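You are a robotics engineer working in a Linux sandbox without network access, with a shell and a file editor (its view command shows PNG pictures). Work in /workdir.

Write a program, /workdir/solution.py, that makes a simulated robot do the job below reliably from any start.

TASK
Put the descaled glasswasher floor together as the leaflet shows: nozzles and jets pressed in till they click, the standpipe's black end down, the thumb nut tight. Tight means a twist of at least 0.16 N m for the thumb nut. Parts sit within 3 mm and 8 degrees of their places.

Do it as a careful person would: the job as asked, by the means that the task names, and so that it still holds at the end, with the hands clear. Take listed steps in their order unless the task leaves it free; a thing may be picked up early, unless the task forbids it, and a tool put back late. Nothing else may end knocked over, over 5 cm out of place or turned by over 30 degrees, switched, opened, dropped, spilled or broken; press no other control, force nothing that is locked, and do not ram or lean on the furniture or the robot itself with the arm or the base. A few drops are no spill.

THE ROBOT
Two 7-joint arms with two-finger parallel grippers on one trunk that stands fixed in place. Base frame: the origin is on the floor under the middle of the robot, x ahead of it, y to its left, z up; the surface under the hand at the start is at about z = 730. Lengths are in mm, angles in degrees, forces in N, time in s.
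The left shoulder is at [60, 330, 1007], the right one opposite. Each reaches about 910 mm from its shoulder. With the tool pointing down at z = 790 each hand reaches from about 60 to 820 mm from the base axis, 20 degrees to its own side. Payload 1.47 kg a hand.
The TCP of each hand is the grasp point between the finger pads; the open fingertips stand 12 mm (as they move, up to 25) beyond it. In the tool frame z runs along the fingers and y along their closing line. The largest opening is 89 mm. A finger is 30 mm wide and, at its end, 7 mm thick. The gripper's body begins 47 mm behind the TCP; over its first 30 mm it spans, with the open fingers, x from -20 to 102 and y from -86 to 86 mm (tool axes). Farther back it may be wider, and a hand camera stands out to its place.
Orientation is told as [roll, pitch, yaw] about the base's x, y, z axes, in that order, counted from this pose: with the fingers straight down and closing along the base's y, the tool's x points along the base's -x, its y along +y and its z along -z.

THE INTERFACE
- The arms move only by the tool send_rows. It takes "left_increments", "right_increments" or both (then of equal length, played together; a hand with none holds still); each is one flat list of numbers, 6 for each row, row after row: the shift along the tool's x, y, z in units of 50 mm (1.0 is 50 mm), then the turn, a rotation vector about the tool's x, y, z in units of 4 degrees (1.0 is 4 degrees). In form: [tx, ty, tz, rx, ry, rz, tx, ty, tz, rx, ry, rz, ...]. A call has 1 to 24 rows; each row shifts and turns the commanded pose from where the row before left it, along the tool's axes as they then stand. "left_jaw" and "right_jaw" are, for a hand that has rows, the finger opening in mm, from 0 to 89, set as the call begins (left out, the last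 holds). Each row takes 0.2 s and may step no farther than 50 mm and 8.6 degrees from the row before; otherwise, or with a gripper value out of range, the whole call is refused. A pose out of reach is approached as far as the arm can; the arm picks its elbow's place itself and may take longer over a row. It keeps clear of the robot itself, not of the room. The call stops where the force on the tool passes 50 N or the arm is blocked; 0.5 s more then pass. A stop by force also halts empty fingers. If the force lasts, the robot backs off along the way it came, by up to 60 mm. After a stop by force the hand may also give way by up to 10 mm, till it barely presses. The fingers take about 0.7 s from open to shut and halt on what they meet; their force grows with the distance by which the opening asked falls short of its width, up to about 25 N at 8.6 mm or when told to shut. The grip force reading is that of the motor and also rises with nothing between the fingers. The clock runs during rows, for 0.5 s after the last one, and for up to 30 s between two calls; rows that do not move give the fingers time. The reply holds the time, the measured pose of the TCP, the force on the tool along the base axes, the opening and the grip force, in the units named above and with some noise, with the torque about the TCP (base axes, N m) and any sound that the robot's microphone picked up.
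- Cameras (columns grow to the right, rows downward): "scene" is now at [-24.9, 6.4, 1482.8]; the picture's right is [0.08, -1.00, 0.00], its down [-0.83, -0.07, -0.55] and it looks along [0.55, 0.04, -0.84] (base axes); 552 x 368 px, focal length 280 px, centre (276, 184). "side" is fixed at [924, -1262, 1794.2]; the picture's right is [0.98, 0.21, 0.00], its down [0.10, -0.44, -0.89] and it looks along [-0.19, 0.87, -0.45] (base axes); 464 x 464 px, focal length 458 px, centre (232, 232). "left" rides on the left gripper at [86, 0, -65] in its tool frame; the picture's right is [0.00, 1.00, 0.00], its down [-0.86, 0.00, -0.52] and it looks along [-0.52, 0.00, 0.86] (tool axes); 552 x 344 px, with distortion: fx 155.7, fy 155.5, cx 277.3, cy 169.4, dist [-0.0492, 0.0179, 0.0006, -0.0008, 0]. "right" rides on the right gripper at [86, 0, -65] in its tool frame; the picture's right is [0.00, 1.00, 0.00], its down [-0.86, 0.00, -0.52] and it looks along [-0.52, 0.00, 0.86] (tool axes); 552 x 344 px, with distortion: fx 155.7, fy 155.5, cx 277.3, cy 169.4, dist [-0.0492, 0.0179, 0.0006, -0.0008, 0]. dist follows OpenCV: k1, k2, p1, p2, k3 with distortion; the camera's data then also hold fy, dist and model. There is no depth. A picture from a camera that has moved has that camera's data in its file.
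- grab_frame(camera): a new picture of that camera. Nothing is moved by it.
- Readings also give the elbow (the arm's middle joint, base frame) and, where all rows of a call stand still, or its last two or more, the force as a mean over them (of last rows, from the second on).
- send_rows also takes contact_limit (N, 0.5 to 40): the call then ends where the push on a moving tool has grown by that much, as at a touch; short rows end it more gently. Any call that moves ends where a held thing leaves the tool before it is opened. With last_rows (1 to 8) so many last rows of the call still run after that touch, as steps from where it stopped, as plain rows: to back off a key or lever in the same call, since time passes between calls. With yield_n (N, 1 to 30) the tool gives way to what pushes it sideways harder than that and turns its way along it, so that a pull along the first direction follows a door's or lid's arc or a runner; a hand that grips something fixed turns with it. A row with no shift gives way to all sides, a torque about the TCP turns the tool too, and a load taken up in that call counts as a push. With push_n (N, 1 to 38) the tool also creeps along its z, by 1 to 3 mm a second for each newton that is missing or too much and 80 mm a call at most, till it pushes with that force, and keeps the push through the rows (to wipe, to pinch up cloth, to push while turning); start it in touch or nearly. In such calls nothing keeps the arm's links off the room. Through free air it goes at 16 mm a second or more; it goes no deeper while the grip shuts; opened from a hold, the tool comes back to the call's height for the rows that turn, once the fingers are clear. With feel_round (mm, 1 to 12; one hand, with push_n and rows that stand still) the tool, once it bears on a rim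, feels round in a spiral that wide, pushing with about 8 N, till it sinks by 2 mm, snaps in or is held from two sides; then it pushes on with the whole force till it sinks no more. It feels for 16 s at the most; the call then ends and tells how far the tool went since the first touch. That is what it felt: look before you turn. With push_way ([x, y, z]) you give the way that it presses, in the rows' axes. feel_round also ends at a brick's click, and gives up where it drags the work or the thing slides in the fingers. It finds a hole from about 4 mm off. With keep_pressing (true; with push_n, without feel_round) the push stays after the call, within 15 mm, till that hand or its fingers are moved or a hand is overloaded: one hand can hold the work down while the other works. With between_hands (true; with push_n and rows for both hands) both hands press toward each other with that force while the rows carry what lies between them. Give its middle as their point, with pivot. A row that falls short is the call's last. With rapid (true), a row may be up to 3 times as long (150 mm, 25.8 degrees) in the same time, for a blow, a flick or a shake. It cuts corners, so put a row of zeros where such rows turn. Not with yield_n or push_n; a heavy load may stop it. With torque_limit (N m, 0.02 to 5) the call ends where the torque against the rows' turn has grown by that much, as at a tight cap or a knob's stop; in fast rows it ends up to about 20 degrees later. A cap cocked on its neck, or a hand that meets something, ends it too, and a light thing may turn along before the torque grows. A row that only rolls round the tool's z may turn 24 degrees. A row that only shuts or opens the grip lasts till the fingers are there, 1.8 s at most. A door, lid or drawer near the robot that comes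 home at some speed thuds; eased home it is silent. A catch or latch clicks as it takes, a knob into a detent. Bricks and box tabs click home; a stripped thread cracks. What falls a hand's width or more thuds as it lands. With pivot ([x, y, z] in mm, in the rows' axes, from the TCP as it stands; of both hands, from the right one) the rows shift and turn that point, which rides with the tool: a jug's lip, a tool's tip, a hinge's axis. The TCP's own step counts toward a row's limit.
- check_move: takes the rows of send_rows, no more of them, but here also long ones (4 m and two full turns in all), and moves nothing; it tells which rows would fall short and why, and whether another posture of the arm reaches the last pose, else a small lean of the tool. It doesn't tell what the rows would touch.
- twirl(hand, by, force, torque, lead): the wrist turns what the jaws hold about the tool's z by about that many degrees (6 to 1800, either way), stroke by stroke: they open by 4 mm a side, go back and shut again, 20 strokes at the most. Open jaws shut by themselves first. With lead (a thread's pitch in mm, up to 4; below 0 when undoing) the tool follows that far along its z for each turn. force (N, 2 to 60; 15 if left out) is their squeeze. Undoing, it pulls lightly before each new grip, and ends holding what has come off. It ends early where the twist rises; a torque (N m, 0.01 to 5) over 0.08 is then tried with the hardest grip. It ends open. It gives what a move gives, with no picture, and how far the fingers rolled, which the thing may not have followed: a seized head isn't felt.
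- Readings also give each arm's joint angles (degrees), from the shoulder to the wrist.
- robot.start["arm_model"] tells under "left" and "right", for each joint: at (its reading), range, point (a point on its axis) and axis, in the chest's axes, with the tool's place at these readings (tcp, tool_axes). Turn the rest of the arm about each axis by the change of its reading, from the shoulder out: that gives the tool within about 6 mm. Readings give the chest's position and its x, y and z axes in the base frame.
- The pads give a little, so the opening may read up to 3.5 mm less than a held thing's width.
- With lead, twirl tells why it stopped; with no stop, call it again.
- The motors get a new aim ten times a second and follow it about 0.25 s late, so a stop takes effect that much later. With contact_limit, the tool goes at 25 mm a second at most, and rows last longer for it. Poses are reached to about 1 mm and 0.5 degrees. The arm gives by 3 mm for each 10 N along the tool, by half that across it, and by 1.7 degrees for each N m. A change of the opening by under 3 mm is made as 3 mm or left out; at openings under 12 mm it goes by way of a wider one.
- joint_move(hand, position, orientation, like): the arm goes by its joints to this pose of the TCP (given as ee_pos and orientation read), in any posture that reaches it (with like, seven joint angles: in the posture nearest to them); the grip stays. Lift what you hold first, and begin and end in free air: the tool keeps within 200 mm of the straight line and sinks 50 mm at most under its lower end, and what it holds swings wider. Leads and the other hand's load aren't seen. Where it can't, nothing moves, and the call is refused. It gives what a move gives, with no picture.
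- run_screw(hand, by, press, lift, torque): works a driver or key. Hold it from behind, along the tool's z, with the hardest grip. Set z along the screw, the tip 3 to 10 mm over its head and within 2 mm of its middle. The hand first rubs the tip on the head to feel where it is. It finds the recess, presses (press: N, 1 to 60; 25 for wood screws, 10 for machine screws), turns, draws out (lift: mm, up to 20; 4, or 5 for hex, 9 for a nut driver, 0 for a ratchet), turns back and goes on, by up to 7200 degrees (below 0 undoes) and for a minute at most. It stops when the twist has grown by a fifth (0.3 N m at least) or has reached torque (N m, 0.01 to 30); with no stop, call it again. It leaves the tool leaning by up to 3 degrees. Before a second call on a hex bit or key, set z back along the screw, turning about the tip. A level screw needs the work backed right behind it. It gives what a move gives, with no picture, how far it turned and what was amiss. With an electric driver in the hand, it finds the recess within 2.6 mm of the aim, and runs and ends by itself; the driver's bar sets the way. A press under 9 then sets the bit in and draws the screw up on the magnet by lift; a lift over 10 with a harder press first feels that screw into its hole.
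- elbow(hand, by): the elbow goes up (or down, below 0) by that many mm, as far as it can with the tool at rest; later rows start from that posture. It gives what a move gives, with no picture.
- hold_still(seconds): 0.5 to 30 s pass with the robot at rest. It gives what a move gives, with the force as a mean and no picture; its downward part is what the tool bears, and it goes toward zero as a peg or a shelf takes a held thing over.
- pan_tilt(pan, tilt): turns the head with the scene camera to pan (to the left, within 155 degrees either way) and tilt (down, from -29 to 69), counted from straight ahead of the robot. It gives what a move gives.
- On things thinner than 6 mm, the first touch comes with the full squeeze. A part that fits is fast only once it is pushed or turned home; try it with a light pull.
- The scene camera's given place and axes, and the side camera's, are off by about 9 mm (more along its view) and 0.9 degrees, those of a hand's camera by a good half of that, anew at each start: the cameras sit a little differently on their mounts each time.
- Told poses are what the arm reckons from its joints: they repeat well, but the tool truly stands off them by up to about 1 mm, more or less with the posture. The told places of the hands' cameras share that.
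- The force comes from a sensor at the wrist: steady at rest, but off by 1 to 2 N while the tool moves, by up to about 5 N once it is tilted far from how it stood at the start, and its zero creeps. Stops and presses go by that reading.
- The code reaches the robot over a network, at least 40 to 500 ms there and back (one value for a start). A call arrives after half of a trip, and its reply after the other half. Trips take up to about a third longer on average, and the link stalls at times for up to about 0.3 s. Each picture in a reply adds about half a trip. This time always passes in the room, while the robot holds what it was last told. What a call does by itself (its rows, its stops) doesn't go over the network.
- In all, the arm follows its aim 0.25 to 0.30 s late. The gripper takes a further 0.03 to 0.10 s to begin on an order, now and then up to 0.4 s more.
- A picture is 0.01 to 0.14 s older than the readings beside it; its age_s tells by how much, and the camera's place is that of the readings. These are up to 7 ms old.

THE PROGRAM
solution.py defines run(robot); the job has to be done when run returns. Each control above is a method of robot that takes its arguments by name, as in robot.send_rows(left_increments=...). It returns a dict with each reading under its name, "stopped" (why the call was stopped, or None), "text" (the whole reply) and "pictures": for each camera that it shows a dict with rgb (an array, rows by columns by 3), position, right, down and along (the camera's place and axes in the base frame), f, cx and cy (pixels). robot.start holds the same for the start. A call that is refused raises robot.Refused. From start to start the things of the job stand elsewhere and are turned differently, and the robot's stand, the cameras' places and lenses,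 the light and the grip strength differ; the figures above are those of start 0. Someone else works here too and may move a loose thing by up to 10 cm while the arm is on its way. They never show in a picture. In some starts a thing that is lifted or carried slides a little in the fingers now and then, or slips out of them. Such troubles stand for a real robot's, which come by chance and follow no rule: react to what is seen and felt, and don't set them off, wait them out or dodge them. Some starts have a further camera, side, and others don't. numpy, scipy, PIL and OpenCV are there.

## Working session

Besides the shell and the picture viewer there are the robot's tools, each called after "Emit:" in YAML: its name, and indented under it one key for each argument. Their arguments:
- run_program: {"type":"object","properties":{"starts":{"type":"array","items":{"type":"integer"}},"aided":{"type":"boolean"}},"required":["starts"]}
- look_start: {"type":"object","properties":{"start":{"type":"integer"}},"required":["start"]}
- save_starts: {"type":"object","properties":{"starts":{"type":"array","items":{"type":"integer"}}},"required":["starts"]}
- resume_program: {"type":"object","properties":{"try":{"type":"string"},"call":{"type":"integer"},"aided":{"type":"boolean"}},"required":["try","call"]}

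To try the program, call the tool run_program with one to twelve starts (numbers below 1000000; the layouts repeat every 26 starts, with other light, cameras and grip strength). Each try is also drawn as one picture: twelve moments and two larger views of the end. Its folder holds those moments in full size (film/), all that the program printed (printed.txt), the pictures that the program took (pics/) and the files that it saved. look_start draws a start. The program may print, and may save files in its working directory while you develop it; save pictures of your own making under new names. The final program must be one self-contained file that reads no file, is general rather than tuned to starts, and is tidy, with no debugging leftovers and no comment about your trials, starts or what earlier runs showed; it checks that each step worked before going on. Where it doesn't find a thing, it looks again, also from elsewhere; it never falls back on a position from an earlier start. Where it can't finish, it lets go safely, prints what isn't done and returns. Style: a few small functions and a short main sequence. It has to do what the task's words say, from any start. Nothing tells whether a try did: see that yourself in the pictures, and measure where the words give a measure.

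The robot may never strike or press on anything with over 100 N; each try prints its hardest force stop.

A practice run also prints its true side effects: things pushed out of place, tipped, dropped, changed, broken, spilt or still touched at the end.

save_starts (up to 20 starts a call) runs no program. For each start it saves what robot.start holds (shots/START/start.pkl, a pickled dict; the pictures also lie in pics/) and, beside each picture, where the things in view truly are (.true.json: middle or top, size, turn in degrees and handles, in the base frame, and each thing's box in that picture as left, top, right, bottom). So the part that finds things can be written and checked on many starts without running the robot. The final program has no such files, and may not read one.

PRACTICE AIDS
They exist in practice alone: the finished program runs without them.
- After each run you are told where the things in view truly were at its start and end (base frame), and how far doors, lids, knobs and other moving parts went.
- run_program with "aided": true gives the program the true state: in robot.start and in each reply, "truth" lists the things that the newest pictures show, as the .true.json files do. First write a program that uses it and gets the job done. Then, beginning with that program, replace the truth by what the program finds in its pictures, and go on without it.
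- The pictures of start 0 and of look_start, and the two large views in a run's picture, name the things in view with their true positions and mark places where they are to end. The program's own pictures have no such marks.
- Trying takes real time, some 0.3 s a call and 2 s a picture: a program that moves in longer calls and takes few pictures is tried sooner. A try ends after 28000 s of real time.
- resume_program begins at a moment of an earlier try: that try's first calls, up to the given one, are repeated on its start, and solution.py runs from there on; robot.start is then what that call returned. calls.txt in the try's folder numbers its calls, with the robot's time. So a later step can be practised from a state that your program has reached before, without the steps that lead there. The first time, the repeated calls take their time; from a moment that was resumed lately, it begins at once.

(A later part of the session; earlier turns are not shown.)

```bash
cd /workdir; ls; ls dev dev/src; wc -l dev/src/* dev/*.py; cat dev/src/a_core.py
```

```text
alltruth.txt
dev
pics
runs
shots
solution.py
start0
dev:
base.py
ex1.py
ex10.py
ex11.py
ex12.py
ex13.py
ex14.py
ex15.py
ex16.py
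ex17.py
ex18.py
ex2.py
ex3.py
ex4.py
ex5.py
ex6.py
ex7.py
ex8.py
ex9.py
exlib.py
fit.py
off.py
show.sh
src
st.py
t1.py
t10.py
t2.py
t3.py
t4.py
t5.py
t6.py
t7.py
t8.py
t9.py
vt.py

dev/src:
a_core.py
b_exp.py
z_debug.py
  228 dev/src/a_core.py
  129 dev/src/b_exp.py
   12 dev/src/z_debug.py
   55 dev/base.py
   37 dev/ex1.py
   34 dev/ex10.py
   36 dev/ex11.py
   19 dev/ex12.py
   22 dev/ex13.py
    9 dev/ex14.py
   16 dev/ex15.py
   11 dev/ex16.py
   28 dev/ex17.py
   17 dev/ex18.py
   46 dev/ex2.py
   35 dev/ex3.py
   31 dev/ex4.py
   19 dev/ex5.py
   14 dev/ex6.py
   35 dev/ex7.py
   19 dev/ex8.py
   36 dev/ex9.py
  135 dev/exlib.py
   52 dev/fit.py
   29 dev/off.py
   16 dev/st.py
   26 dev/t1.py
   13 dev/t10.py
   41 dev/t2.py
   23 dev/t3.py
   22 dev/t4.py
   17 dev/t5.py
   15 dev/t6.py
   15 dev/t7.py
   19 dev/t8.py
   28 dev/t9.py
   31 dev/vt.py
 1370 total
import cv2
import numpy as np
from scipy.optimize import least_squares
from scipy.spatial.transform import Rotation

TABLE, PLATE, SPINDLE = 730.0, 765.0, 868.0
UP = np.array([0.0, 0.0, 1.0])
norm = np.linalg.norm


class Trouble(Exception):
    """A step that did not work."""


# ---------------------------------------------------------------- geometry

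def wrap(angle):
    return (angle + 180) % 360 - 180


def way(heading):
    return np.array([np.cos(np.radians(heading)), np.sin(np.radians(heading)), 0.0])


def heading_of(v):
    return np.degrees(np.arctan2(v[1], v[0]))


def turned(vector):
    return Rotation.from_rotvec(vector, degrees=True).as_matrix()


def tool_axes(heading, lean=0.0):
    """Tool pointing down with its camera toward the heading, then leaning its tip that way."""
    return turned(heading * UP) @ np.diag([1.0, -1.0, -1.0]) @ turned([0, lean, 0])


def tool_angles(axes):
    """The tool's heading, and the rotation vector that tips it from straight down."""
    swing = np.cross(-UP, axes[:, 2])
    swing *= np.degrees(np.arctan2(norm(swing), -axes[2, 2])) / (norm(swing) + 1e-12)
    return heading_of(turned(-swing) @ axes[:, 0]), swing


def fingertip(opening):
    """How far the fingertips stand beyond the TCP."""
    return np.sqrt(55 ** 2 - (opening / 2 - 9) ** 2) - 30.15


def circle(centre, radius, n=24, u=(1, 0, 0), v=(0, 1, 0)):
    """A curve is an array of rows [point, tangent]."""
    a = np.arange(n)[:, None] * 2 * np.pi / n
    out, along = np.cos(a) * u + np.sin(a) * v, np.cos(a) * v - np.sin(a) * u
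    return np.stack([centre + radius * out, along], 1)


def segment(a, b, n):
    a, b = np.array(a, float), np.array(b, float)
    t = (np.arange(n)[:, None] + 0.5) / n
    return np.stack([a + t * (b - a), 0 * t + (b - a) / norm(b - a)], 1)


def rectangle(x, y, z, step=10):
    corners = np.array([[-x, -y, z], [x, -y, z], [x, y, z], [-x, y, z], [-x, -y, z]])
    return np.vstack([segment(a, b, int(norm(b - a) / step) + 1) for a, b in zip(corners, corners[1:])])


def placed(curve, origin, heading):
    curve = curve @ turned(heading * UP).T
    curve[:, 0] += origin
    return curve


# ---------------------------------------------------------------- pictures

class View:
    """A picture of a hand's camera, with the gripper masked out."""

    def __init__(self, picture, hand, opening):
        self.hand = hand
        self.rgb = cv2.GaussianBlur(picture['rgb'].astype(np.float32), (0, 0), 0.6)
        self.focal = np.array([picture['f'], picture.get('fy', picture['f'])])
        self.middle = np.array([picture['cx'], picture['cy']])
        self.dist = picture.get('dist', np.zeros(5))
        self.told = np.array(picture['position'], float)
        self.told_axes = np.column_stack([picture[k] for k in ('right', 'down', 'along')])
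        self.axes = self.told_axes @ hand.mount_axes.T
        self.tcp = self.told - self.axes @ hand.mount
        self.free = np.ones(self.rgb.shape[:2], np.float32)
        self.free[-45:] = 0
        for side in (1, -1):
            for low, high, thick in ((0, 19, 7), (19, 40, 12), (40, 70, 45)):
                self.hide(self.tcp + np.array([[x, side * (opening / 2 + y), fingertip(opening) - z]
                                               for x in (-15, 15) for y in (0, thick) for z in (low, high)]) @ self.axes.T)

    def hide(self, points, margin=2):
        hull = cv2.convexHull(np.round(self.pixel(points)).astype(np.int32))
        cv2.fillConvexPoly(self.free, hull, 0)
        cv2.polylines(self.free, [hull], True, 0, 2 * margin)

    def camera(self):
        """The camera's place and axes, corrected for the way it sits on its mount."""
        return self.told + self.told_axes @ self.hand.eye[:3], self.told_axes @ turned(self.hand.eye[3:])

    def pixel(self, points):
        place, axes = self.camera()
        d = (points - place) @ axes
        depth = np.maximum(d[..., 2], 0.35 * norm(d, axis=-1))
        x, y = d[..., 0] / depth, d[..., 1] / depth
        k1, k2, p1, p2, k3 = self.dist
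        r2 = x * x + y * y
        gain = 1 + r2 * (k1 + r2 * (k2 + r2 * k3)) + 2 * (p1 * y + p2 * x)
        return np.stack([x * gain + p2 * r2, y * gain + p1 * r2], -1) * self.focal + self.middle

    def read(self, image, pixels):
        pixels = pixels.astype(np.float32)
        values = cv2.remap(image, pixels.reshape(-1, pixels.shape[-2], 2), None, cv2.INTER_LINEAR)
        return values.reshape(pixels.shape[:-1] + image.shape[2:])

    def normals(self, curve):
        pixels = self.pixel(curve[:, 0])
        along = self.pixel(curve[:, 0] + 0.1 * curve[:, 1]) - pixels
        along /= norm(along, axis=1, keepdims=True) + 1e-9
        return pixels, along[:, ::-1] * [1, -1]

    def edges(self, curve, reach, tint=None):
        """For each point of a curve: the nearest strong edge across it, its normal and its weight."""
        pixels, normals = self.normals(curve)
        steps = np.arange(-reach - 0.75, reach + 0.8, 0.25)
        across = pixels[:, None] + steps[:, None] * normals[:, None]
        aside = normals[:, None, ::-1] * [0.7, -0.7]
        colours = sum(self.read(self.rgb, across + k * aside) for k in (-1, 0, 1)) / 3
        change, steps = colours[:, 4:] - colours[:, :-4], steps[2:-2]
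        slope = norm(change, axis=2) if tint is None else abs(change @ tint)
        a, b, c = slope[:, :-2], slope[:, 1:-1], slope[:, 2:]
        peaks = b * ((b >= a) & (b > c)) * np.exp(-0.5 * (steps[1:-1] / reach) ** 2)
        best = np.arange(len(curve)), peaks.argmax(1)
        shift = steps[1:-1][best[1]] + 0.125 * np.clip((a - c)[best] / np.minimum((a - 2 * b + c)[best], -1e-6), -1, 1)
        seen = self.read(self.free, across).min(1) > 0.99
        return pixels + shift[:, None] * normals, normals, np.where(seen, np.clip((peaks[best] - 2) / 12, 0, 1), np.nan)


def fit(views, model, start, slack, reaches=(3, 2, 1.5), tint=None):
    """Fits model(values) -> curve per view to the edges seen. Gives the values and the share of the curve found."""
    start = np.array(start, float)
    values = start
    for reach in reaches:
        shapes = [model(view, values) for view in views]
        found = [view.edges(shape(values), reach, tint) for view, shape in zip(views, shapes)]
        weights = np.concatenate([weight for _, _, weight in found])

        def misses(x):
            return np.concatenate([np.sum((view.pixel(shape(x)[:, 0]) - pixels) * normals, 1)
                                   for view, shape, (pixels, normals, _) in zip(views, shapes, found)])

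        step = least_squares(lambda d: np.r_[np.nan_to_num(weights) * misses(values + d), 0.3 * (values + d - start) / slack],
                             0 * values, loss='cauchy', f_scale=0.2 * reach, max_nfev=12).x
        values = values + step
    seen = ~np.isnan(weights)
    return values, np.sum((weights * (abs(misses(values)) < 0.7))[seen]) / max(seen.sum(), 0.3 * len(seen))


# ---------------------------------------------------------------- the hands

class Hand:
    """One arm. It keeps track of the commanded pose, on which all rows build."""

    def __init__(self, robot, side):
        self.robot, self.side = robot, side
        self.shoulder = np.array([60, 330 if side == 'left' else -330, 1007.0])
        self.eye = np.zeros(6)
        self.take(robot.hold_still(seconds=1))
        self.settle()
        picture = robot.grab_frame(camera=side)['pictures'][side]
        self.mount = self.seen_axes.T @ (picture['position'] - self.seen)
        self.mount_axes = self.seen_axes.T @ np.column_stack([picture[k] for k in ('right', 'down', 'along')])

    def take(self, reply):
        self.reply = reply
        self.seen = np.array(reply[self.side + '_ee_pos'], float)
        angles = Rotation.from_euler('xyz', reply[self.side + '_orientation'], degrees=True)
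        self.seen_axes = angles.as_matrix() @ np.diag([-1.0, 1.0, -1.0])
        self.force = np.array(reply[self.side + '_contact_force'], float)
        self.opening = reply[self.side + '_opening']

    def settle(self):
        self.at, self.axes, self.count = self.seen, self.seen_axes, 1

    def look(self):
        return View(self.robot.grab_frame(camera=self.side)['pictures'][self.side], self, self.opening)

    def follow(self, poses, jaw=None, **options):
        """Plays a list of (place, axes) as rows. Gives False if the arm was stopped on the way."""
        if jaw is not None:
            options[self.side + '_jaw'] = float(np.clip(jaw, 0, 89))
        for first in range(0, len(poses), 24):
            rows, before = [], self.at
            for at, axes in poses[first:first + 24]:
                rows += [*self.axes.T @ (at - self.at) / 50, *Rotation.from_matrix(self.axes.T @ axes).as_rotvec(degrees=True) / 4]
                self.at, self.axes = np.array(at, float), axes
            self.take(self.robot.send_rows(**{self.side + '_increments': [float(x) for x in rows]}, **options))
            trace(self, options)
            if self.reply['stopped'] or 'push_n' in options or 'out of reach' in self.reply['text']:
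                self.settle()
                if not {'contact_limit', 'push_n'} & set(options):
                    raise Trouble(self.reply['stopped'] or 'out of reach')
                return False
            if norm(self.force) < 1.5:
                self.count = min(self.count + 1, 8)
                self.at = self.at + (self.seen - self.at) / self.count
                self.axes = self.axes @ turned(Rotation.from_matrix(self.axes.T @ self.seen_axes).as_rotvec(degrees=True) / self.count)
        return True

    def path(self, at, axes, step=45):
        """A straight way, turning so that the camera never passes between the hand and the shoulder."""
        ends = []
        for place, (heading, swing) in ((self.at, tool_angles(self.axes)), (at, tool_angles(axes))):
            azimuth = heading_of(place - self.shoulder)
            ends.append(np.r_[place, azimuth + wrap(heading - azimuth), swing])
        change = ends[1] - ends[0]
        n = int(max(norm(change[:3]) / step, norm(change[3:]) / 7)) + 1
        return [(q[:3], turned(q[4:]) @ tool_axes(q[3])) for q in np.linspace(*ends, n + 1)[1:]]

    def go(self, at, axes=None, step=45, **options):
        return self.follow(self.path(np.array(at, float), self.axes if axes is None else axes, step), **options)

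    def jaw(self, opening):
        self.follow([(self.at, self.axes)] * 2, jaw=opening)
```

```bash
cd /workdir/dev; cat src/b_exp.py src/z_debug.py
```

```text
NOZZLE = [(0, 3.3), (1.2, 4.4), (8, 4.4), (8, 9), (17, 9), (20, 5.4)]
JET = [(0, 2.5), (1.2, 3.5), (8, 3.5), (8, 7), (17, 7), (20, 4.2)]
WASH = dict(half=15, bar=14, hub=22, height=18, holes=(60, 115), bore=4.45, z=800)
RINSE = dict(half=10, bar=13, hub=17, height=17, holes=(55, 112), bore=3.6, z=832)


def silhouette(profile, origin, axis, eye):
    """The outline of a turned part as seen from a point."""
    z, r = np.array(profile, float).T
    u = np.cross(axis, eye - origin)
    u /= norm(u)
    v = np.cross(axis, u)
    curves = [circle(origin + h * axis, radius, int(10 + 1.5 * radius), u, v) for h, radius in profile]
    distance = -(eye - origin) @ v
    for (a, ra), (b, rb) in zip(profile, profile[1:]):
        if b - a > 3 and ra == rb and distance > ra:
            for side in (1, -1):
                out = ra * (side * np.sqrt(1 - (ra / distance) ** 2) * u - ra / distance * v)
                curves.append(segment(origin + a * axis + out, origin + b * axis + out, int((b - a) / 3)))
    curve = np.vstack(curves)
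    rays = eye - curve[:, 0]
    rays /= norm(rays, axis=1, keepdims=True)
    probes = curve[:, None, 0] + np.array([-30, -15, -8, -4, -2, -0.7, 0.7, 2, 4, 8, 15, 30])[:, None] * rays[:, None] - origin
    along = probes @ axis
    inside = norm(probes - along[..., None] * axis, axis=2) < np.interp(along, z, r, 0, 0) - 0.1
    return curve[~inside.any(1)]


def arm_curves(arm, eye, focus=None):
    """An arm's edges in its own frame, as far as they show from a point."""
    low = rectangle(135, arm['half'], 0)
    low = low[np.sum((eye - low[:, 0]) * np.cross(low[:, 1], UP), 1) > 20]
    bar = np.vstack([rectangle(135, arm['half'], arm['bar']), low])
    holes = [circle([s * x, 0, arm['bar']], arm['bore'], 14) for x in arm['holes'] for s in (1, -1)]
    curve = np.vstack([bar[abs(bar[:, 0, 0]) > arm['hub'] + 4], circle([0, 0, arm['height']], arm['hub'], 30), *holes])
    return curve if focus is None else np.vstack([curve] + 5 * [curve[abs(curve[:, 0, 0] - focus) < 26]])


def contrast(view, curve):
    pixels, normals = view.normals(curve)
    seen = view.read(view.free, pixels) > 0.99
    change = norm(view.read(view.rgb, pixels + normals) - view.read(view.rgb, pixels - normals), axis=1)
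    return np.sum(np.minimum(change, 30)[seen]) / max(seen.sum(), 0.3 * len(seen)) / 30


def arm_pose(x, y, z, heading, tip):
    """Origin and axes of an arm that tips about its hub."""
    axes = turned(heading * UP) @ turned([0, tip, 0])
    return np.array([x, y, z + 9 + 0.25 * abs(tip)]) - 9 * axes[:, 2], axes


def moved(curve, origin, axes):
    return curve @ axes.T + [origin, [0, 0, 0]]


def fit_arm(views, arm, x, y, heading, z, slack=(0.7, 0.7, 5, 3), reaches=(2, 1.5, 1.5), span=12, focus=None):
    def model(view, v):
        curve = arm_curves(arm, turned(-v[2] * UP) @ (view.told - [v[0], v[1], z]), focus)
        return lambda v: moved(curve, *arm_pose(v[0], v[1], z, v[2], v[3]))
    shapes = [model(view, [x, y, heading]) for view in views]
    start = max(([x, y, heading + a, tip] for a in np.arange(-span, span, 0.6) for tip in np.arange(-4, 4.1, 0.5)),
                key=lambda v: sum(contrast(view, shape(v)) for view, shape in zip(views, shapes)))
    return fit(views, model, start, np.array(slack), reaches)


def fit_held(view, profile, origin, reaches=(3, 1.5, 1.5)):
    """origin in the tool frame; the part points up the tool."""
    def model(view, v):
        o = view.tcp + view.axes @ (origin + [v[0], 0, 0])
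        curve = silhouette(profile, o, -view.axes[:, 2], view.camera()[0])
        c = o - 11 * view.axes[:, 2]
        return lambda w: curve + [view.axes @ [w[0] - v[0], 0, 0], [0, 0, 0]] + (curve - c) * [[w[1] / 10], [0]]
    return fit([view], model, [0, -0.3], np.array([5, 0.5]), reaches)


def shadow(view, profile, origin, axis, corner, size):
    """The share of each pixel of a patch that a turned part covers."""
    u = np.cross(axis, [0.6, 0.48, 0.64])
    u /= norm(u)
    rings = view.pixel(np.array([circle(origin + h * axis, r, 16, u, np.cross(axis, u))[:, 0] for h, r in profile]))
    rings = np.round((rings - corner + 0.5) * 4 - 0.5).astype(np.int32)
    image = np.zeros((4 * size, 4 * size), np.float32)
    for a, b in zip(rings, rings[1:]):
        cv2.fillConvexPoly(image, cv2.convexHull(np.vstack([a, b])), 1)
    return cv2.resize(image, (size, size), interpolation=cv2.INTER_AREA)


def rest(profile, x, y, pose, heading=0):
    """Origin and axis of a part that rests on the table: 0 upright, 90 lying, 180 upside down."""
    length, radius = np.max(profile, 0)
    axis = np.sin(np.radians(pose)) * way(heading) + np.cos(np.radians(pose)) * UP
    return np.array([x, y, TABLE + (radius if pose == 90 else length / 2)]) - length / 2 * axis, axis


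def colour_map(rgb, red):
    r, g, b = rgb.transpose(2, 0, 1)
    x = (r - g) / (r + g + 10) - 0.1 if red else (g - np.maximum(r, 0.8 * b)) / (g + 10)
    return np.clip(x / 0.25, 0, 1)


def fit_loose(views, profile, x, y):
    patches = []
    for view in views:
        corner = np.round(view.pixel(np.array([x, y, TABLE + 9]))).astype(int) - 32
        grid = corner + np.mgrid[:64, :64].T
        patches.append((view, corner, view.read(colour_map(view.rgb, profile is NOZZLE), grid), view.read(view.free, grid)))
    def miss(v, pose):
        return np.concatenate([((cv2.GaussianBlur(shadow(view, profile, *rest(profile, v[0], v[1], pose, v[2]), corner, 64), (0, 0), 1) - seen) * free).ravel()
                               for view, corner, seen, free in patches])
    results = []
    for pose, heading in [(0, 0), (180, 0)] + [(90, a) for a in range(0, 360, 45)]:
        v = np.array([x, y, heading], float)
        for _ in range(6):
            slopes = np.column_stack([(miss(v + d, pose) - miss(v - d, pose)) / 2 for d in np.diag([1, 1, 8.0])])
            v -= np.linalg.solve(slopes.T @ slopes + 0.1 * np.eye(3), slopes.T @ miss(v, pose)) * [1, 1, 8]
        results.append((np.sum(miss(v, pose) ** 2), pose, v))
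    results.sort(key=lambda r: r[0])
    print('LOOSE', [(round(float(a)), b, c.round(1).tolist()) for a, b, c in results[:6]])
    _, pose, v = results[0]
    def model(view, v):
        origin, axis = rest(profile, v[0], v[1], pose, v[2])
        curve = silhouette(profile, origin, axis, view.camera()[0]) - [origin + 10 * axis, [0, 0, 0]]
        z = origin[2] + 10 * axis[2]
        return lambda w: placed(curve * [[1 + w[3] / 10], [1]], [w[0], w[1], z], w[2] - v[2])
    v, q = fit(views, model, np.r_[v, 0], np.array([2, 2, 10, 0.5]), (2, 1.5))
    print('LOOSE fit', pose, v, q)
    return pose, v[:3]


# ---------------------------------------------------------------- debugging
np.set_printoptions(precision=2, suppress=True, linewidth=200)
def trace(h, options=None):
    rep = h.reply
    extra = [l[:150] for l in rep['text'].split('\n') if not l.startswith(('left_', 'right_', 'chest', 'head', 'clock')) and 'joints allow' not in l]
    hd, ln = tool_angles(h.seen_axes)
    print('  .', h.side[0], rep['clock'], h.seen, 'h%.1f' % wrap(hd), ln[:2], 'F', h.force, 'w', h.opening, 'J', [int(j) for j in rep[h.side + '_joint angles']], 'ez', int(rep[h.side + '_elbow'][2]), {k[-9:]: v for k, v in (options or {}).items()} or '', extra or '')
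def truth(h, only=''):
    for t in h.robot.grab_frame(camera=h.side).get('truth', []):
        if any(o in t['name'] for o in only.split(',')): print('    T', t['name'], t['centre'], t['yaw'], t['tilt'])
```

```bash
cd /workdir/dev; cat exlib.py; cat ex18.py; cat off.py
```

```text
class Grip:
    def __init__(self, hand, profile, origin, frame):
        self.hand, self.profile = hand, profile
        self.origin, self.frame = hand.seen_axes.T @ (origin - hand.seen), hand.seen_axes.T @ frame
    def pose(self, origin, frame):
        axes = frame @ self.frame.T
        return origin - axes @ self.origin, axes
    def where(self):
        return self.hand.seen + self.hand.seen_axes @ self.origin
    def go(self, origin, frame, **options):
        return self.hand.go(*self.pose(origin, frame), **options)
    def measure(self, view):
        frame = view.axes @ self.frame; base = view.tcp + view.axes @ self.origin
        def model(view, v):
            curve = silhouette(self.profile, base + frame[:, :2] @ v[:2], frame[:, 2], view.camera()[0])
            c = base + 11 * frame[:, 2]
            return lambda w: curve + [frame[:, :2] @ (w - v)[:2], [0, 0, 0]] + (curve - c) * [[w[2] / 10], [0]]
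        v, q = fit([view], model, [0, 0, -0.3], np.array([5, 1, 0.5]), (3, 1.5, 1.5))
        self.origin = self.origin + self.frame[:, :2] @ v[:2]
        view.hide(silhouette(self.profile, view.tcp + view.axes @ self.origin, frame[:, 2], view.told)[:, 0])
        print('HELD', v, round(q, 2), self.origin)
def pick_up(h, x, y, heading, lean, ztip=740, w=18, profile=NOZZLE):
    axes = tool_axes(heading, lean); u = -lean / 3
    corner = 15 if lean == 0 else 15 + u
    p = np.array([x, y, ztip + corner * np.sin(np.radians(lean))]) - axes @ [u, 0, fingertip(w)]
    h.go([p[0], p[1], 930], axes, jaw=w + 20); h.go(p); h.jaw(0)
    g = Grip(h, profile, np.array([x, y, TABLE]), turned(heading * UP)); h.go([p[0], p[1], 930]); return g
def touch_off(g, spindle, frame):
    h = g.hand
    g.go(spindle + 15 * UP, frame); g.measure(h.look())
    g.go(spindle + 4 * UP, frame, step=5)
    g.go(spindle - 8 * UP, frame, step=1.5, contact_limit=2)
    z = g.where()[2]; print('TOUCH', g.where() - spindle, h.force)
    g.origin = g.origin + g.frame[:, 2] * (spindle[2] - z)
    g.go(spindle + 15 * UP, frame)
def aim(g, arm, r, st):
    v = g.hand.look(); g.measure(v)
    a, qa = fit_arm([v], arm, 464.35, 49.3, st['ang'], arm['z'], focus=r); st['ang'] = a[2]
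    hole = np.array([a[0], a[1], arm['z'] + arm['bar']]) + r * way(a[2])
    print('AIM', a, round(qa, 2), hole)
    return hole
def hands(robot):
    L = Hand(robot, 'left'); L.eye = np.array([0.28, -1.22, 1.94, -0.38, -0.03, -0.27])
    R = Hand(robot, 'right'); R.eye = np.array([-1.64,-4.56,4.09,0.02,0.16,0.45])
    return L, R
def insert(g, arm, r, st, heading_off=-90):
    h = g.hand; top = arm['z'] + arm['bar']
    def frames():
        u = way(st['ang']) * np.sign(r); t = np.cross(UP, u)
        return u, t, turned(3 * t) @ turned((st['ang'] + heading_off) * UP)
    p = np.array([464.35, 49.3, top]) + r * way(st['ang'])
    u, t, frame = frames()
    g.go(np.r_[p[:2], 885], frame)
    for off in (0, 0.8, -0.8, 0):
        g.go(p + 16 * UP - 15 * frame[:, 0], frame)
        p = aim(g, arm, r, st); u, t, frame = frames(); B = np.array([u, t, UP])
        q = p - 3.5 * u + off * t
        g.go(q + 2 * UP, frame, step=8); f0 = h.force
        print('P', r, off, B @ (g.where() - p))
        out = way(heading_of(p - h.shoulder))
        cmd = q - (2.5 + 0.06 * abs(r)) * UP - 0.9 * out
        g.go(cmd, frame, step=2.5); z0 = g.where()[2]
        found = False
        for k in range(15):
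            e, f = B @ (g.where() - p), B @ (h.force - f0)
            print('P    ', k, e, f)
            if g.where()[2] < z0 - 0.6 and -f[0] > f[2]: found = True; break
            if e[0] > 3.5: break
            cmd = cmd + (0.8 if k else 2.0) * u
            g.go(cmd, frame)
        if found:
            for k in range(16):
                f = h.force - f0
                cmd = cmd + 0.4 * (f @ u) * u - (1.2 * UP + 0.4 * out if k else 0)
                g.go(cmd, frame)
                snap = 'snap' in h.reply['text']
                print('P  press', k, B @ (g.where() - p), B @ (h.force - f0), snap)
                if snap or h.force[2] - f0[2] > 22: break
            if snap:
                g.go(np.r_[g.where()[:2], top - 8], frame, step=3); print('P  up', B @ (g.where() - p), B @ (h.force - f0))
                h.jaw(h.opening + 10); h.go(np.r_[h.at[:2], 940]); return True
        h.go(h.at + 16 * UP, step=5)
    return False

def look_at(h, x, y, heading, lean, distance):
    axes = tool_axes(heading, lean)
    ray = axes @ [-0.35, 0, 0.937]
    at = np.array([x, y, TABLE + 10]) - distance * ray - axes @ h.mount
    h.go(at, axes); return h.look()
def pick_odd(h, profile, x, y):
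    hd = heading_of(np.array([x, y, 0]) - h.shoulder)
    h.go([x, y, 900], tool_axes(hd), jaw=60)
    views = [look_at(h, x, y, hd, 20, 190), look_at(h, x, y, hd - 70, 0, 170)]
    pose, (x, y, heading) = fit_loose(views, profile, x, y)
    origin, axis = rest(profile, x, y, pose, heading)
    w = 2 * profile[1][1]
    if pose == 90:
        axes = tool_axes(heading + 180); frame = np.column_stack([UP, np.cross(axis, UP), axis])
        tip = origin + (6.5 - 15) * axis; tip[2] = TABLE + 1.5
    else:
        axes = tool_axes(hd); frame = axes
        tip = origin + 6.5 * axis
    p = tip + fingertip(w) * UP
    h.go(p + 40 * UP, axes, jaw=w + 16); h.go(p, step=8, contact_limit=8); h.jaw(0)
    print('ODD', h.seen - p, h.opening)
    g = Grip(h, profile, origin, frame); h.go([p[0], p[1], 900]); return g, pose
def hand_over(g, pose, B, centre=np.array([400, -20, 960.])):
    A = g.hand; half = pose / 2
    n = turned([half, 0, 0]) @ UP
    frame_b = np.column_stack([[1, 0, 0], np.cross(n, [1, 0, 0]), n])
    frame_a = frame_b @ turned([0, 0, 90])
    if pose == 180: centre = centre + 60 * UP
    g.go(centre + [0, 150, 0], frame_a); g.go(centre, frame_a)
    v = A.look()
    w = 2 * g.profile[3][1]
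    axes = frame_b @ tool_axes(0)
    p = g.where() + (9.5 + fingertip(w)) * n
    B.go(p + 120 * n, axes, jaw=w + 24); B.go(p + 25 * n)
    gb = Grip(B, g.profile, g.where(), frame_b); gb.measure(B.look())
    origin = gb.where(); print('SEEN BY B', origin - g.where())
    p = origin + (9.5 + fingertip(w)) * n
    B.go(p, step=6, contact_limit=5); B.jaw(0); print('B', B.seen - p, B.opening, B.force)
    gb = Grip(B, g.profile, origin, frame_b)
    A.follow([(A.at, A.axes)] * 2, jaw=30); A.go(A.at - 60 * A.axes[:, 2]); B.look()
    A.go([400, 250, 960], tool_axes(0))
    return gb
E_ = 0
def ring(r, h, bore=5.5): return [(0, bore), (0, r), (h, r), (h, bore)]
def put_on(g, z, frame, release=True):
    h = g.hand; s = np.array([464.35, 49.3, 868])
    g.go(s + 20 * UP, frame); g.measure(h.look())
    g.go(s + 3 * UP, frame, step=8)
    g.go(np.r_[s[:2], z], frame, step=3, contact_limit=6)
    print('PUT', g.where() - [s[0], s[1], z], h.force, h.reply['stopped'])
    if release: h.jaw(h.opening + 12); h.go(np.r_[h.at[:2], 940])
import pickle
def run(robot):
    L, R = Hand(robot, 'left'), Hand(robot, 'right'); LOG = []; T = {}
    def snap(h):
        r = robot.grab_frame(camera=h.side)
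        LOG.append((h.side, r['pictures'][h.side], h.opening, h.mount, h.mount_axes))
        for t in r['truth']: T[t['name'], tuple(t['centre'][:2])] = t
    for h, s in ((L, 1), (R, -1)):
        for y, lean in ((500, 0), (410, 30), (130, 30)):
            h.go([550, s * y, 950], tool_axes(-90 * s, lean), jaw=89); snap(h)
        c = np.array([t for t in T.values() if 'floor' in t['name']][0]['centre']); c[2] = 765
        az = heading_of(c - h.shoulder); c = c - 40 * way(az)
        for dh in (-70, 70):
            axes = tool_axes(az + s * dh, 20)
            h.go(c - 250 * axes @ [-0.45, 0, 0.893] - axes @ h.mount, axes); snap(h)
        h.go([400, s * 400, 960], tool_axes(0, 0)); snap(h)
    pickle.dump((LOG, list(T.values())), open('survey.pkl', 'wb'))
import sys, json, glob, pickle, types, numpy as np, cv2
def module(files):
    m = types.ModuleType('sol'); exec(compile(''.join(open('/workdir/dev/src/' + f).read() for f in files), 'sol', 'exec'), m.__dict__); return m
def loadpic(path):
    c = json.load(open(path.replace('.png', '.json')))
    c = {k: (np.array(v) if isinstance(v, list) else v) for k, v in c.items()}
    c['rgb'] = cv2.imread(path)[..., ::-1].copy(); return c
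class FakeRobot:
    def __init__(s, start=0): s.start = pickle.load(open(f'/workdir/shots/{start % 26}/start.pkl', 'rb'))
    def hold_still(s, **k): return s.start
    def grab_frame(s, **k): return s.start
def fakehand(S, side, eye=None):
    h = S.Hand(FakeRobot(), side); h.mount = np.array([86.4, 0, -64.2]); h.mount_axes = np.array([[0, -.8564, -.5163], [1, 0, 0], [0, -.5163, .8564]])
    if eye is not None: h.eye = np.array(eye, float)
    return h
def draw(view, curves, s=4, box=None, pad=14):
    im = cv2.resize(np.clip(view.rgb * (0.6 + 0.4 * view.free[..., None]), 0, 255).astype(np.uint8), None, fx=s, fy=s, interpolation=cv2.INTER_CUBIC)
    uv = view.pixel(np.vstack(curves)[:, 0])
    for u, v in (uv + 0.5) * s - 0.5:
        if abs(u) < 5000 and abs(v) < 5000: cv2.circle(im, (int(round(u)), int(round(v))), 1, (255, 255, 0), -1)
    if box == 'auto': box = np.r_[np.maximum(uv.min(0) - pad, 0), uv.max(0) + pad].astype(int)
    if box is not None: im = im[box[1] * s:box[3] * s, box[0] * s:box[2] * s]
    return im
def sheet(ims, out='/tmp/a.png', cols=4, size=None):
    if size: ims = [cv2.resize(i, None, fx=size / max(i.shape[:2]), fy=size / max(i.shape[:2]), interpolation=cv2.INTER_AREA) if i.size else np.zeros((4,4,3),np.uint8) for i in ims]
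    h = max(i.shape[0] for i in ims); w = max(i.shape[1] for i in ims)
    ims = [cv2.copyMakeBorder(i, 0, h - i.shape[0], 0, w - i.shape[1], 0) for i in ims]
    while len(ims) % cols: ims.append(np.zeros_like(ims[0]))
    cv2.imwrite(out, np.vstack([np.hstack(ims[i:i + cols]) for i in range(0, len(ims), cols)])[..., ::-1])
```

```bash
cd /workdir/dev; cat fit.py; cat st.py; cat ex15.py ex16.py ex17.py; cat show.sh; head -60 ../alltruth.txt
```

```text
from vt import *
from scipy.optimize import least_squares
from scipy.spatial.transform import Rotation as Rot
from scipy import ndimage as ndi
def corr(c, he):
    A=np.stack([c['right'],c['down'],c['along']],1)
    B=A@Rot.from_rotvec(he[3:6],degrees=True).as_matrix()
    d=dict(c); d['position']=c['position']+A@he[:3]; d['right'],d['down'],d['along']=B.T
    if len(he)>6: d['f']=c['f']*(1+he[6]/100); d['fy']=c['fy']*(1+he[6]/100)
    return d
def circle(c,r,n=48):
    a=np.arange(n)*2*np.pi/n
    u=np.stack([np.cos(a),np.sin(a),0*a],1)
    return np.array(c)+r*u, np.stack([-np.sin(a),np.cos(a),0*a],1)
def line(a,b,n=40):
    a,b=np.array(a,float),np.array(b,float)
    t=np.linspace(0.03,0.97,n)[:,None]
    return a+t*(b-a), np.tile((b-a)/np.linalg.norm(b-a),(n,1))
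def cat(L): return np.vstack([l[0] for l in L]),np.vstack([l[1] for l in L])
def place(m,x,y,yaw):
    R=Rot.from_euler('z',yaw,degrees=True).as_matrix()
    return m[0]@R.T+[x,y,0], m[1]@R.T
def find_edges(c,P,T,rng,thr=4):
    if 'sm' not in c: raise
    uv=proj(c,P); t=proj(c,P+0.5*T)-uv; t/=np.linalg.norm(t,axis=1)[:,None]+1e-9
    n=np.stack([t[:,1],-t[:,0]],1)
    s=np.arange(-rng-1,rng+1.01,0.25)
    prof=0
    for k in (-1,0,1):
        q=(uv[:,None]+s[None,:,None]*n[:,None]+k*t[:,None]).astype(np.float32)
        prof=prof+cv2.remap(c['sm'],q[...,0],q[...,1],cv2.INTER_LINEAR)/3
    g=np.linalg.norm(prof[:,4:]-prof[:,:-4],axis=2); s=s[2:-2]
    i=np.argmax((g*np.exp(-0.5*(s/rng)**2))[:,1:-1],1)+1; r=np.arange(len(P))
    for _ in range(3):
        i=np.clip(i+(g[r,i+1]>g[r,i])*1-(g[r,i-1]>g[r,i])*1,1,len(s)-2)
    a,b,d=g[r,i-1],g[r,i],g[r,i+1]
    off=s[i]+0.25*np.clip(0.5*(a-d)/np.minimum(a-2*b+d,-1e-6),-1,1)
    dd=P-c['position']
    ok=(b>thr)&(uv[:,0]>8)&(uv[:,0]<544)&(uv[:,1]>8)&(uv[:,1]<336)&(dd@c['along']>0.45*np.linalg.norm(dd,axis=1))
    return uv+off[:,None]*n,n,ok*np.minimum(b/20,1)
def prep(c):
    c['sm']=cv2.GaussianBlur(c['rgb'].astype(np.float32),(0,0),0.7); return c
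def floor_model(g):
    a,b,r,c,d,r2,rb,W,D=g
    z=765
    C=[[-W,-D,z],[W,-D,z],[W,D,z],[-W,D,z]]
    return cat([line(C[i],C[(i+1)%4]) for i in range(4)]+[circle([a,b,z],r),circle([-a,b,z],r),circle([c,d,z],r2,32),circle([0,0,z],rb)])
def overlay(c,P,s=3,crop=None):
    im=cv2.resize(c['rgb'],None,fx=s,fy=s,interpolation=cv2.INTER_CUBIC)
    for u,v in (proj(c,P)+0.5)*s-0.5:
        if abs(u)<5000 and abs(v)<5000: cv2.circle(im,(int(round(u)),int(round(v))),1,(255,255,0),-1)
    return im
import json,glob,numpy as np
Ls,Rs=np.array([60,330]),np.array([60,-330])
for s in range(26):
    T={}
    for f in glob.glob(f'/workdir/shots/{s}/pics/*.true.json'):
        d=json.load(open(f)); d=d['things'] if isinstance(d,dict) and 'things' in d else d
        for t in d: T[(t['name'],tuple(t['centre']))]=t
    fl=[t for t in T.values() if 'floor' in t['name']][0]; c=np.array(fl['centre'][:2])
    out=[]
    for (n,p),t in sorted(T.items()):
        p=np.array(p[:2]); dl,dr=np.linalg.norm(p-Ls),np.linalg.norm(p-Rs)
        left=any(k in n for k in('nozzle','jet','arm'))
        d=dl if left else dr
        if 'floor' in n: continue
        if d>705 or (t['tilt']>5 and 'jet' not in n) or (d>min(dl,dr)): out.append(f"{n.split()[-1]} {p} {d:.0f} t{t['tilt']}")
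    print(s,c,fl['yaw'],'L%.0f R%.0f'%(np.linalg.norm(c-Ls),np.linalg.norm(c-Rs)),len(T),'|',' ; '.join(out))
def run(robot):
    L, R = hands(robot)
    st = dict(ang=90); spindle = np.array([464.35, 49.3, 868])
    for xy, hd, lean, r in (((439.4, 532.3), 0, 0, 115), ((596.5, 523.5), 20, 30, -115), ((309.5, 502.5), 30, 0, 60)):
        g = pick_up(L, *xy, hd, lean)
        g.go([400, 200, 890], np.eye(3)); g.go(spindle + 22 * UP, np.eye(3))
        touch_off(g, spindle, np.eye(3))
        if not insert(g, WASH, r, st): return
    truth(L, 'wash')
    L.go([400, 300, 950], tool_axes(0))
    g, pose = pick_odd(L, NOZZLE, 619, 470)
    g = hand_over(g, pose, R)
    g.go([400, -50, 900], np.eye(3)); g.go(spindle + 22 * UP, np.eye(3))
    touch_off(g, spindle, np.eye(3))
    insert(g, WASH, -60, st)
    truth(R, 'wash')
def run(robot):
    L, R = hands(robot)
    st = dict(ang=0); spindle = np.array([464.35, 49.3, 868])
    for xy, r in (((653, 241), -112), ((318, 456), 55)):
        g, pose = pick_odd(L, JET, *xy)
        g = hand_over(g, pose, R)
        f = turned(90 * UP)
        g.go([400, -50, 900], f); g.go(spindle + 22 * UP, f)
        touch_off(g, spindle, f)
        if not insert(g, RINSE, r, st, 90): return
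        truth(R, 'jet,arm'); R.go([350, -350, 950], tool_axes(0))
def run(robot):
    L, R = hands(robot)
    s = np.array([464.35, 49.3, 868])
    def seat(g, z, off=(0, 0, 0)):
        g.go(s + 20 * UP, np.eye(3)); g.measure(R.look())
        g.go(s + off + 3 * UP, np.eye(3), step=8)
        if not g.go(np.r_[s[:2], z] + off, np.eye(3), step=2, contact_limit=4):
            print('STOP', g.where() - s, R.force)
            R.follow([(R.at, R.axes)] * 2, push_n=8, feel_round=3); print('FEEL', g.where() - s, R.force, R.reply['text'].split('\n')[-1])
    g = pick_up(R, 621.4, -298.6, 0, 0, 732, 29, ring(14.5, 8))
    g.go([464, -50, 890], np.eye(3))
    seat(g, 850, np.array([1.5, 0, 0])); g.go(np.r_[g.where()[:2], 850], np.eye(3), step=2, contact_limit=4); print(g.where() - s)
    R.jaw(42); R.go(R.at + 50 * UP); truth(R, 'washer,arm')
    g = pick_up(R, 360.4, -411.6, 0, 0, 734, 32, ring(16, 16, 5.2)); print(R.opening)
    g.go([464, -50, 890], np.eye(3))
    seat(g, 858); truth(R, 'nut,arm')
    for k in range(4):
        rep = robot.twirl(hand='right', by=1800, force=15, torque=0.25, lead=1.5); R.take(rep); R.settle(); trace(R)
        print([l for l in rep['text'].split('\n') if not l.startswith(('left_', 'chest', 'head'))], [k for k in rep if not k.startswith(('left_', 'right_'))])
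        truth(R, 'nut,arm,washer')
        if 'torque' in rep['text'].split('\n')[-1]: break
    R.jaw(60); R.go(R.at + 50 * UP); truth(R, 'nut,arm,washer')
    R.jaw(0)
    for name, z, r, a0, a1 in (('rinse', 836, 85, 185 + 25, 185 - 10), ('wash', 804, 88, -85 + 25, -85 - 5)):
        p = np.r_[s[:2], z + fingertip(0)]
        R.go(p + r * way(a0) + 80 * UP, tool_axes(a0 + 180)); R.go(p + r * way(a0))
        R.follow([(p + r * way(a), tool_axes(a + 180)) for a in np.linspace(a0, a1 + 12, 12)], contact_limit=6); truth(R, 'arm,nut')
        R.go(R.at + 80 * UP)
#!/bin/bash
d=$(ls -d /workdir/runs/* | tail -1); [ -n "$1" ] && d=$(ls -d /workdir/runs/$1*)
echo $d; grep -vE "^  \. " $d/printed.txt | cut -c1-${2:-200}
== 0
   bearing bush [663, -34, 737] [32, 32, 15] 78 0 
   filter cup [341, -155, 750] [48, 48, 40] -20 0 
   filter cup [644, -157, 750] [48, 48, 40] -60 0 
   glasswasher floor [465, 50, 799] [300, 280, 138] -90 0 
   rinse arm [482, 343, 738] [270, 34, 17] 1 0 
   rinse jet [314, 362, 737] [14, 14, 20] -102 90 
   spacer [399, -237, 737] [26, 26, 14] 19 0 
   standpipe [507, -170, 759] [30, 30, 58] 11 0 
   strainer lid [313, -319, 741] [52, 52, 23] 163 0 
   strainer lid [592, -375, 741] [52, 52, 23] 153 0 
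   thrust washer [622, -298, 734] [29, 29, 8] -62 0 
   wash arm [472, 266, 739] [270, 44, 18] -3 0 
   wash nozzle [310, 503, 740] [18, 18, 20] -26 0 
   wash nozzle [440, 533, 740] [18, 18, 20] 162 0 
   wash nozzle [597, 524, 740] [18, 18, 20] -41 0 
   wash nozzle [619, 470, 740] [18, 18, 20] 173 180 
== 1
   bearing bush [432, -98, 737] [32, 32, 15] -155 0 
   filter cup [512, -177, 750] [48, 48, 40] 142 0 
   filter cup [601, -165, 750] [48, 48, 40] 7 0 
   glasswasher floor [615, 50, 799] [300, 280, 138] -90 0 
   rinse arm [615, 333, 738] [270, 34, 17] 0 0 
   rinse jet [533, 499, 737] [14, 14, 20] 126 90 
   spacer [774, -134, 737] [26, 26, 14] 13 0 
   standpipe [675, -452, 759] [30, 30, 58] 82 0 
   strainer lid [638, -349, 741] [52, 52, 23] 43 0 
   strainer lid [747, -227, 741] [52, 52, 23] 22 0 
   thrust washer [763, -425, 734] [29, 29, 8] 155 0 
   wash arm [576, 264, 739] [270, 44, 18] -2 0 
   wash nozzle [488, 517, 740] [18, 18, 20] 75 0 
   wash nozzle [744, 542, 740] [18, 18, 20] 85 0 
   wash nozzle [766, 452, 740] [18, 18, 20] 18 0 
   wash nozzle [857, 411, 740] [18, 18, 20] -116 0 
== 2
   bearing bush [667, -214, 737] [32, 32, 15] 113 0 
   filter cup [568, -237, 750] [48, 48, 40] -72 0 
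   filter cup [711, -441, 750] [48, 48, 40] -69 0 
   glasswasher floor [658, -9, 799] [300, 280, 138] -88 0 
   rinse arm [578, 268, 738] [270, 34, 17] 2 0 
   rinse jet [464, 361, 737] [14, 14, 20] -98 90 
   spacer [830, -349, 737] [26, 26, 14] 104 0 
   standpipe [559, -314, 759] [30, 30, 58] -46 0 
   strainer lid [461, -260, 741] [52, 52, 23] -17 0 
   strainer lid [594, -459, 741] [52, 52, 23] 148 0 
   thrust washer [736, -327, 734] [29, 29, 8] -2 0 
   wash arm [626, 205, 739] [270, 44, 18] -1 0 
   wash nozzle [593, 494, 740] [18, 18, 20] 118 0 
   wash nozzle [639, 481, 740] [18, 18, 20] 140 0 
   wash nozzle [670, 553, 740] [18, 18, 20] 103 0 
   wash nozzle [790, 294, 740] [18, 18, 20] 171 0 
== 3
   bearing bush [605, -198, 737] [32, 32, 15] -9 0 
   filter cup [487, -357, 750] [48, 48, 40] 11 0 
   filter cup [494, -257, 750] [48, 48, 40] -118 0 
   glasswasher floor [515, 79, 799] [300, 280, 138] 0 0 
   rinse arm [527, 295, 738] [270, 34, 17] 0 0 
   rinse jet [572, 540, 737] [14, 14, 20] 46 90 
   spacer [429, -166, 737] [26, 26, 14] 108 0 
   standpipe [421, -348, 759] [30, 30, 58] 87 0 
```

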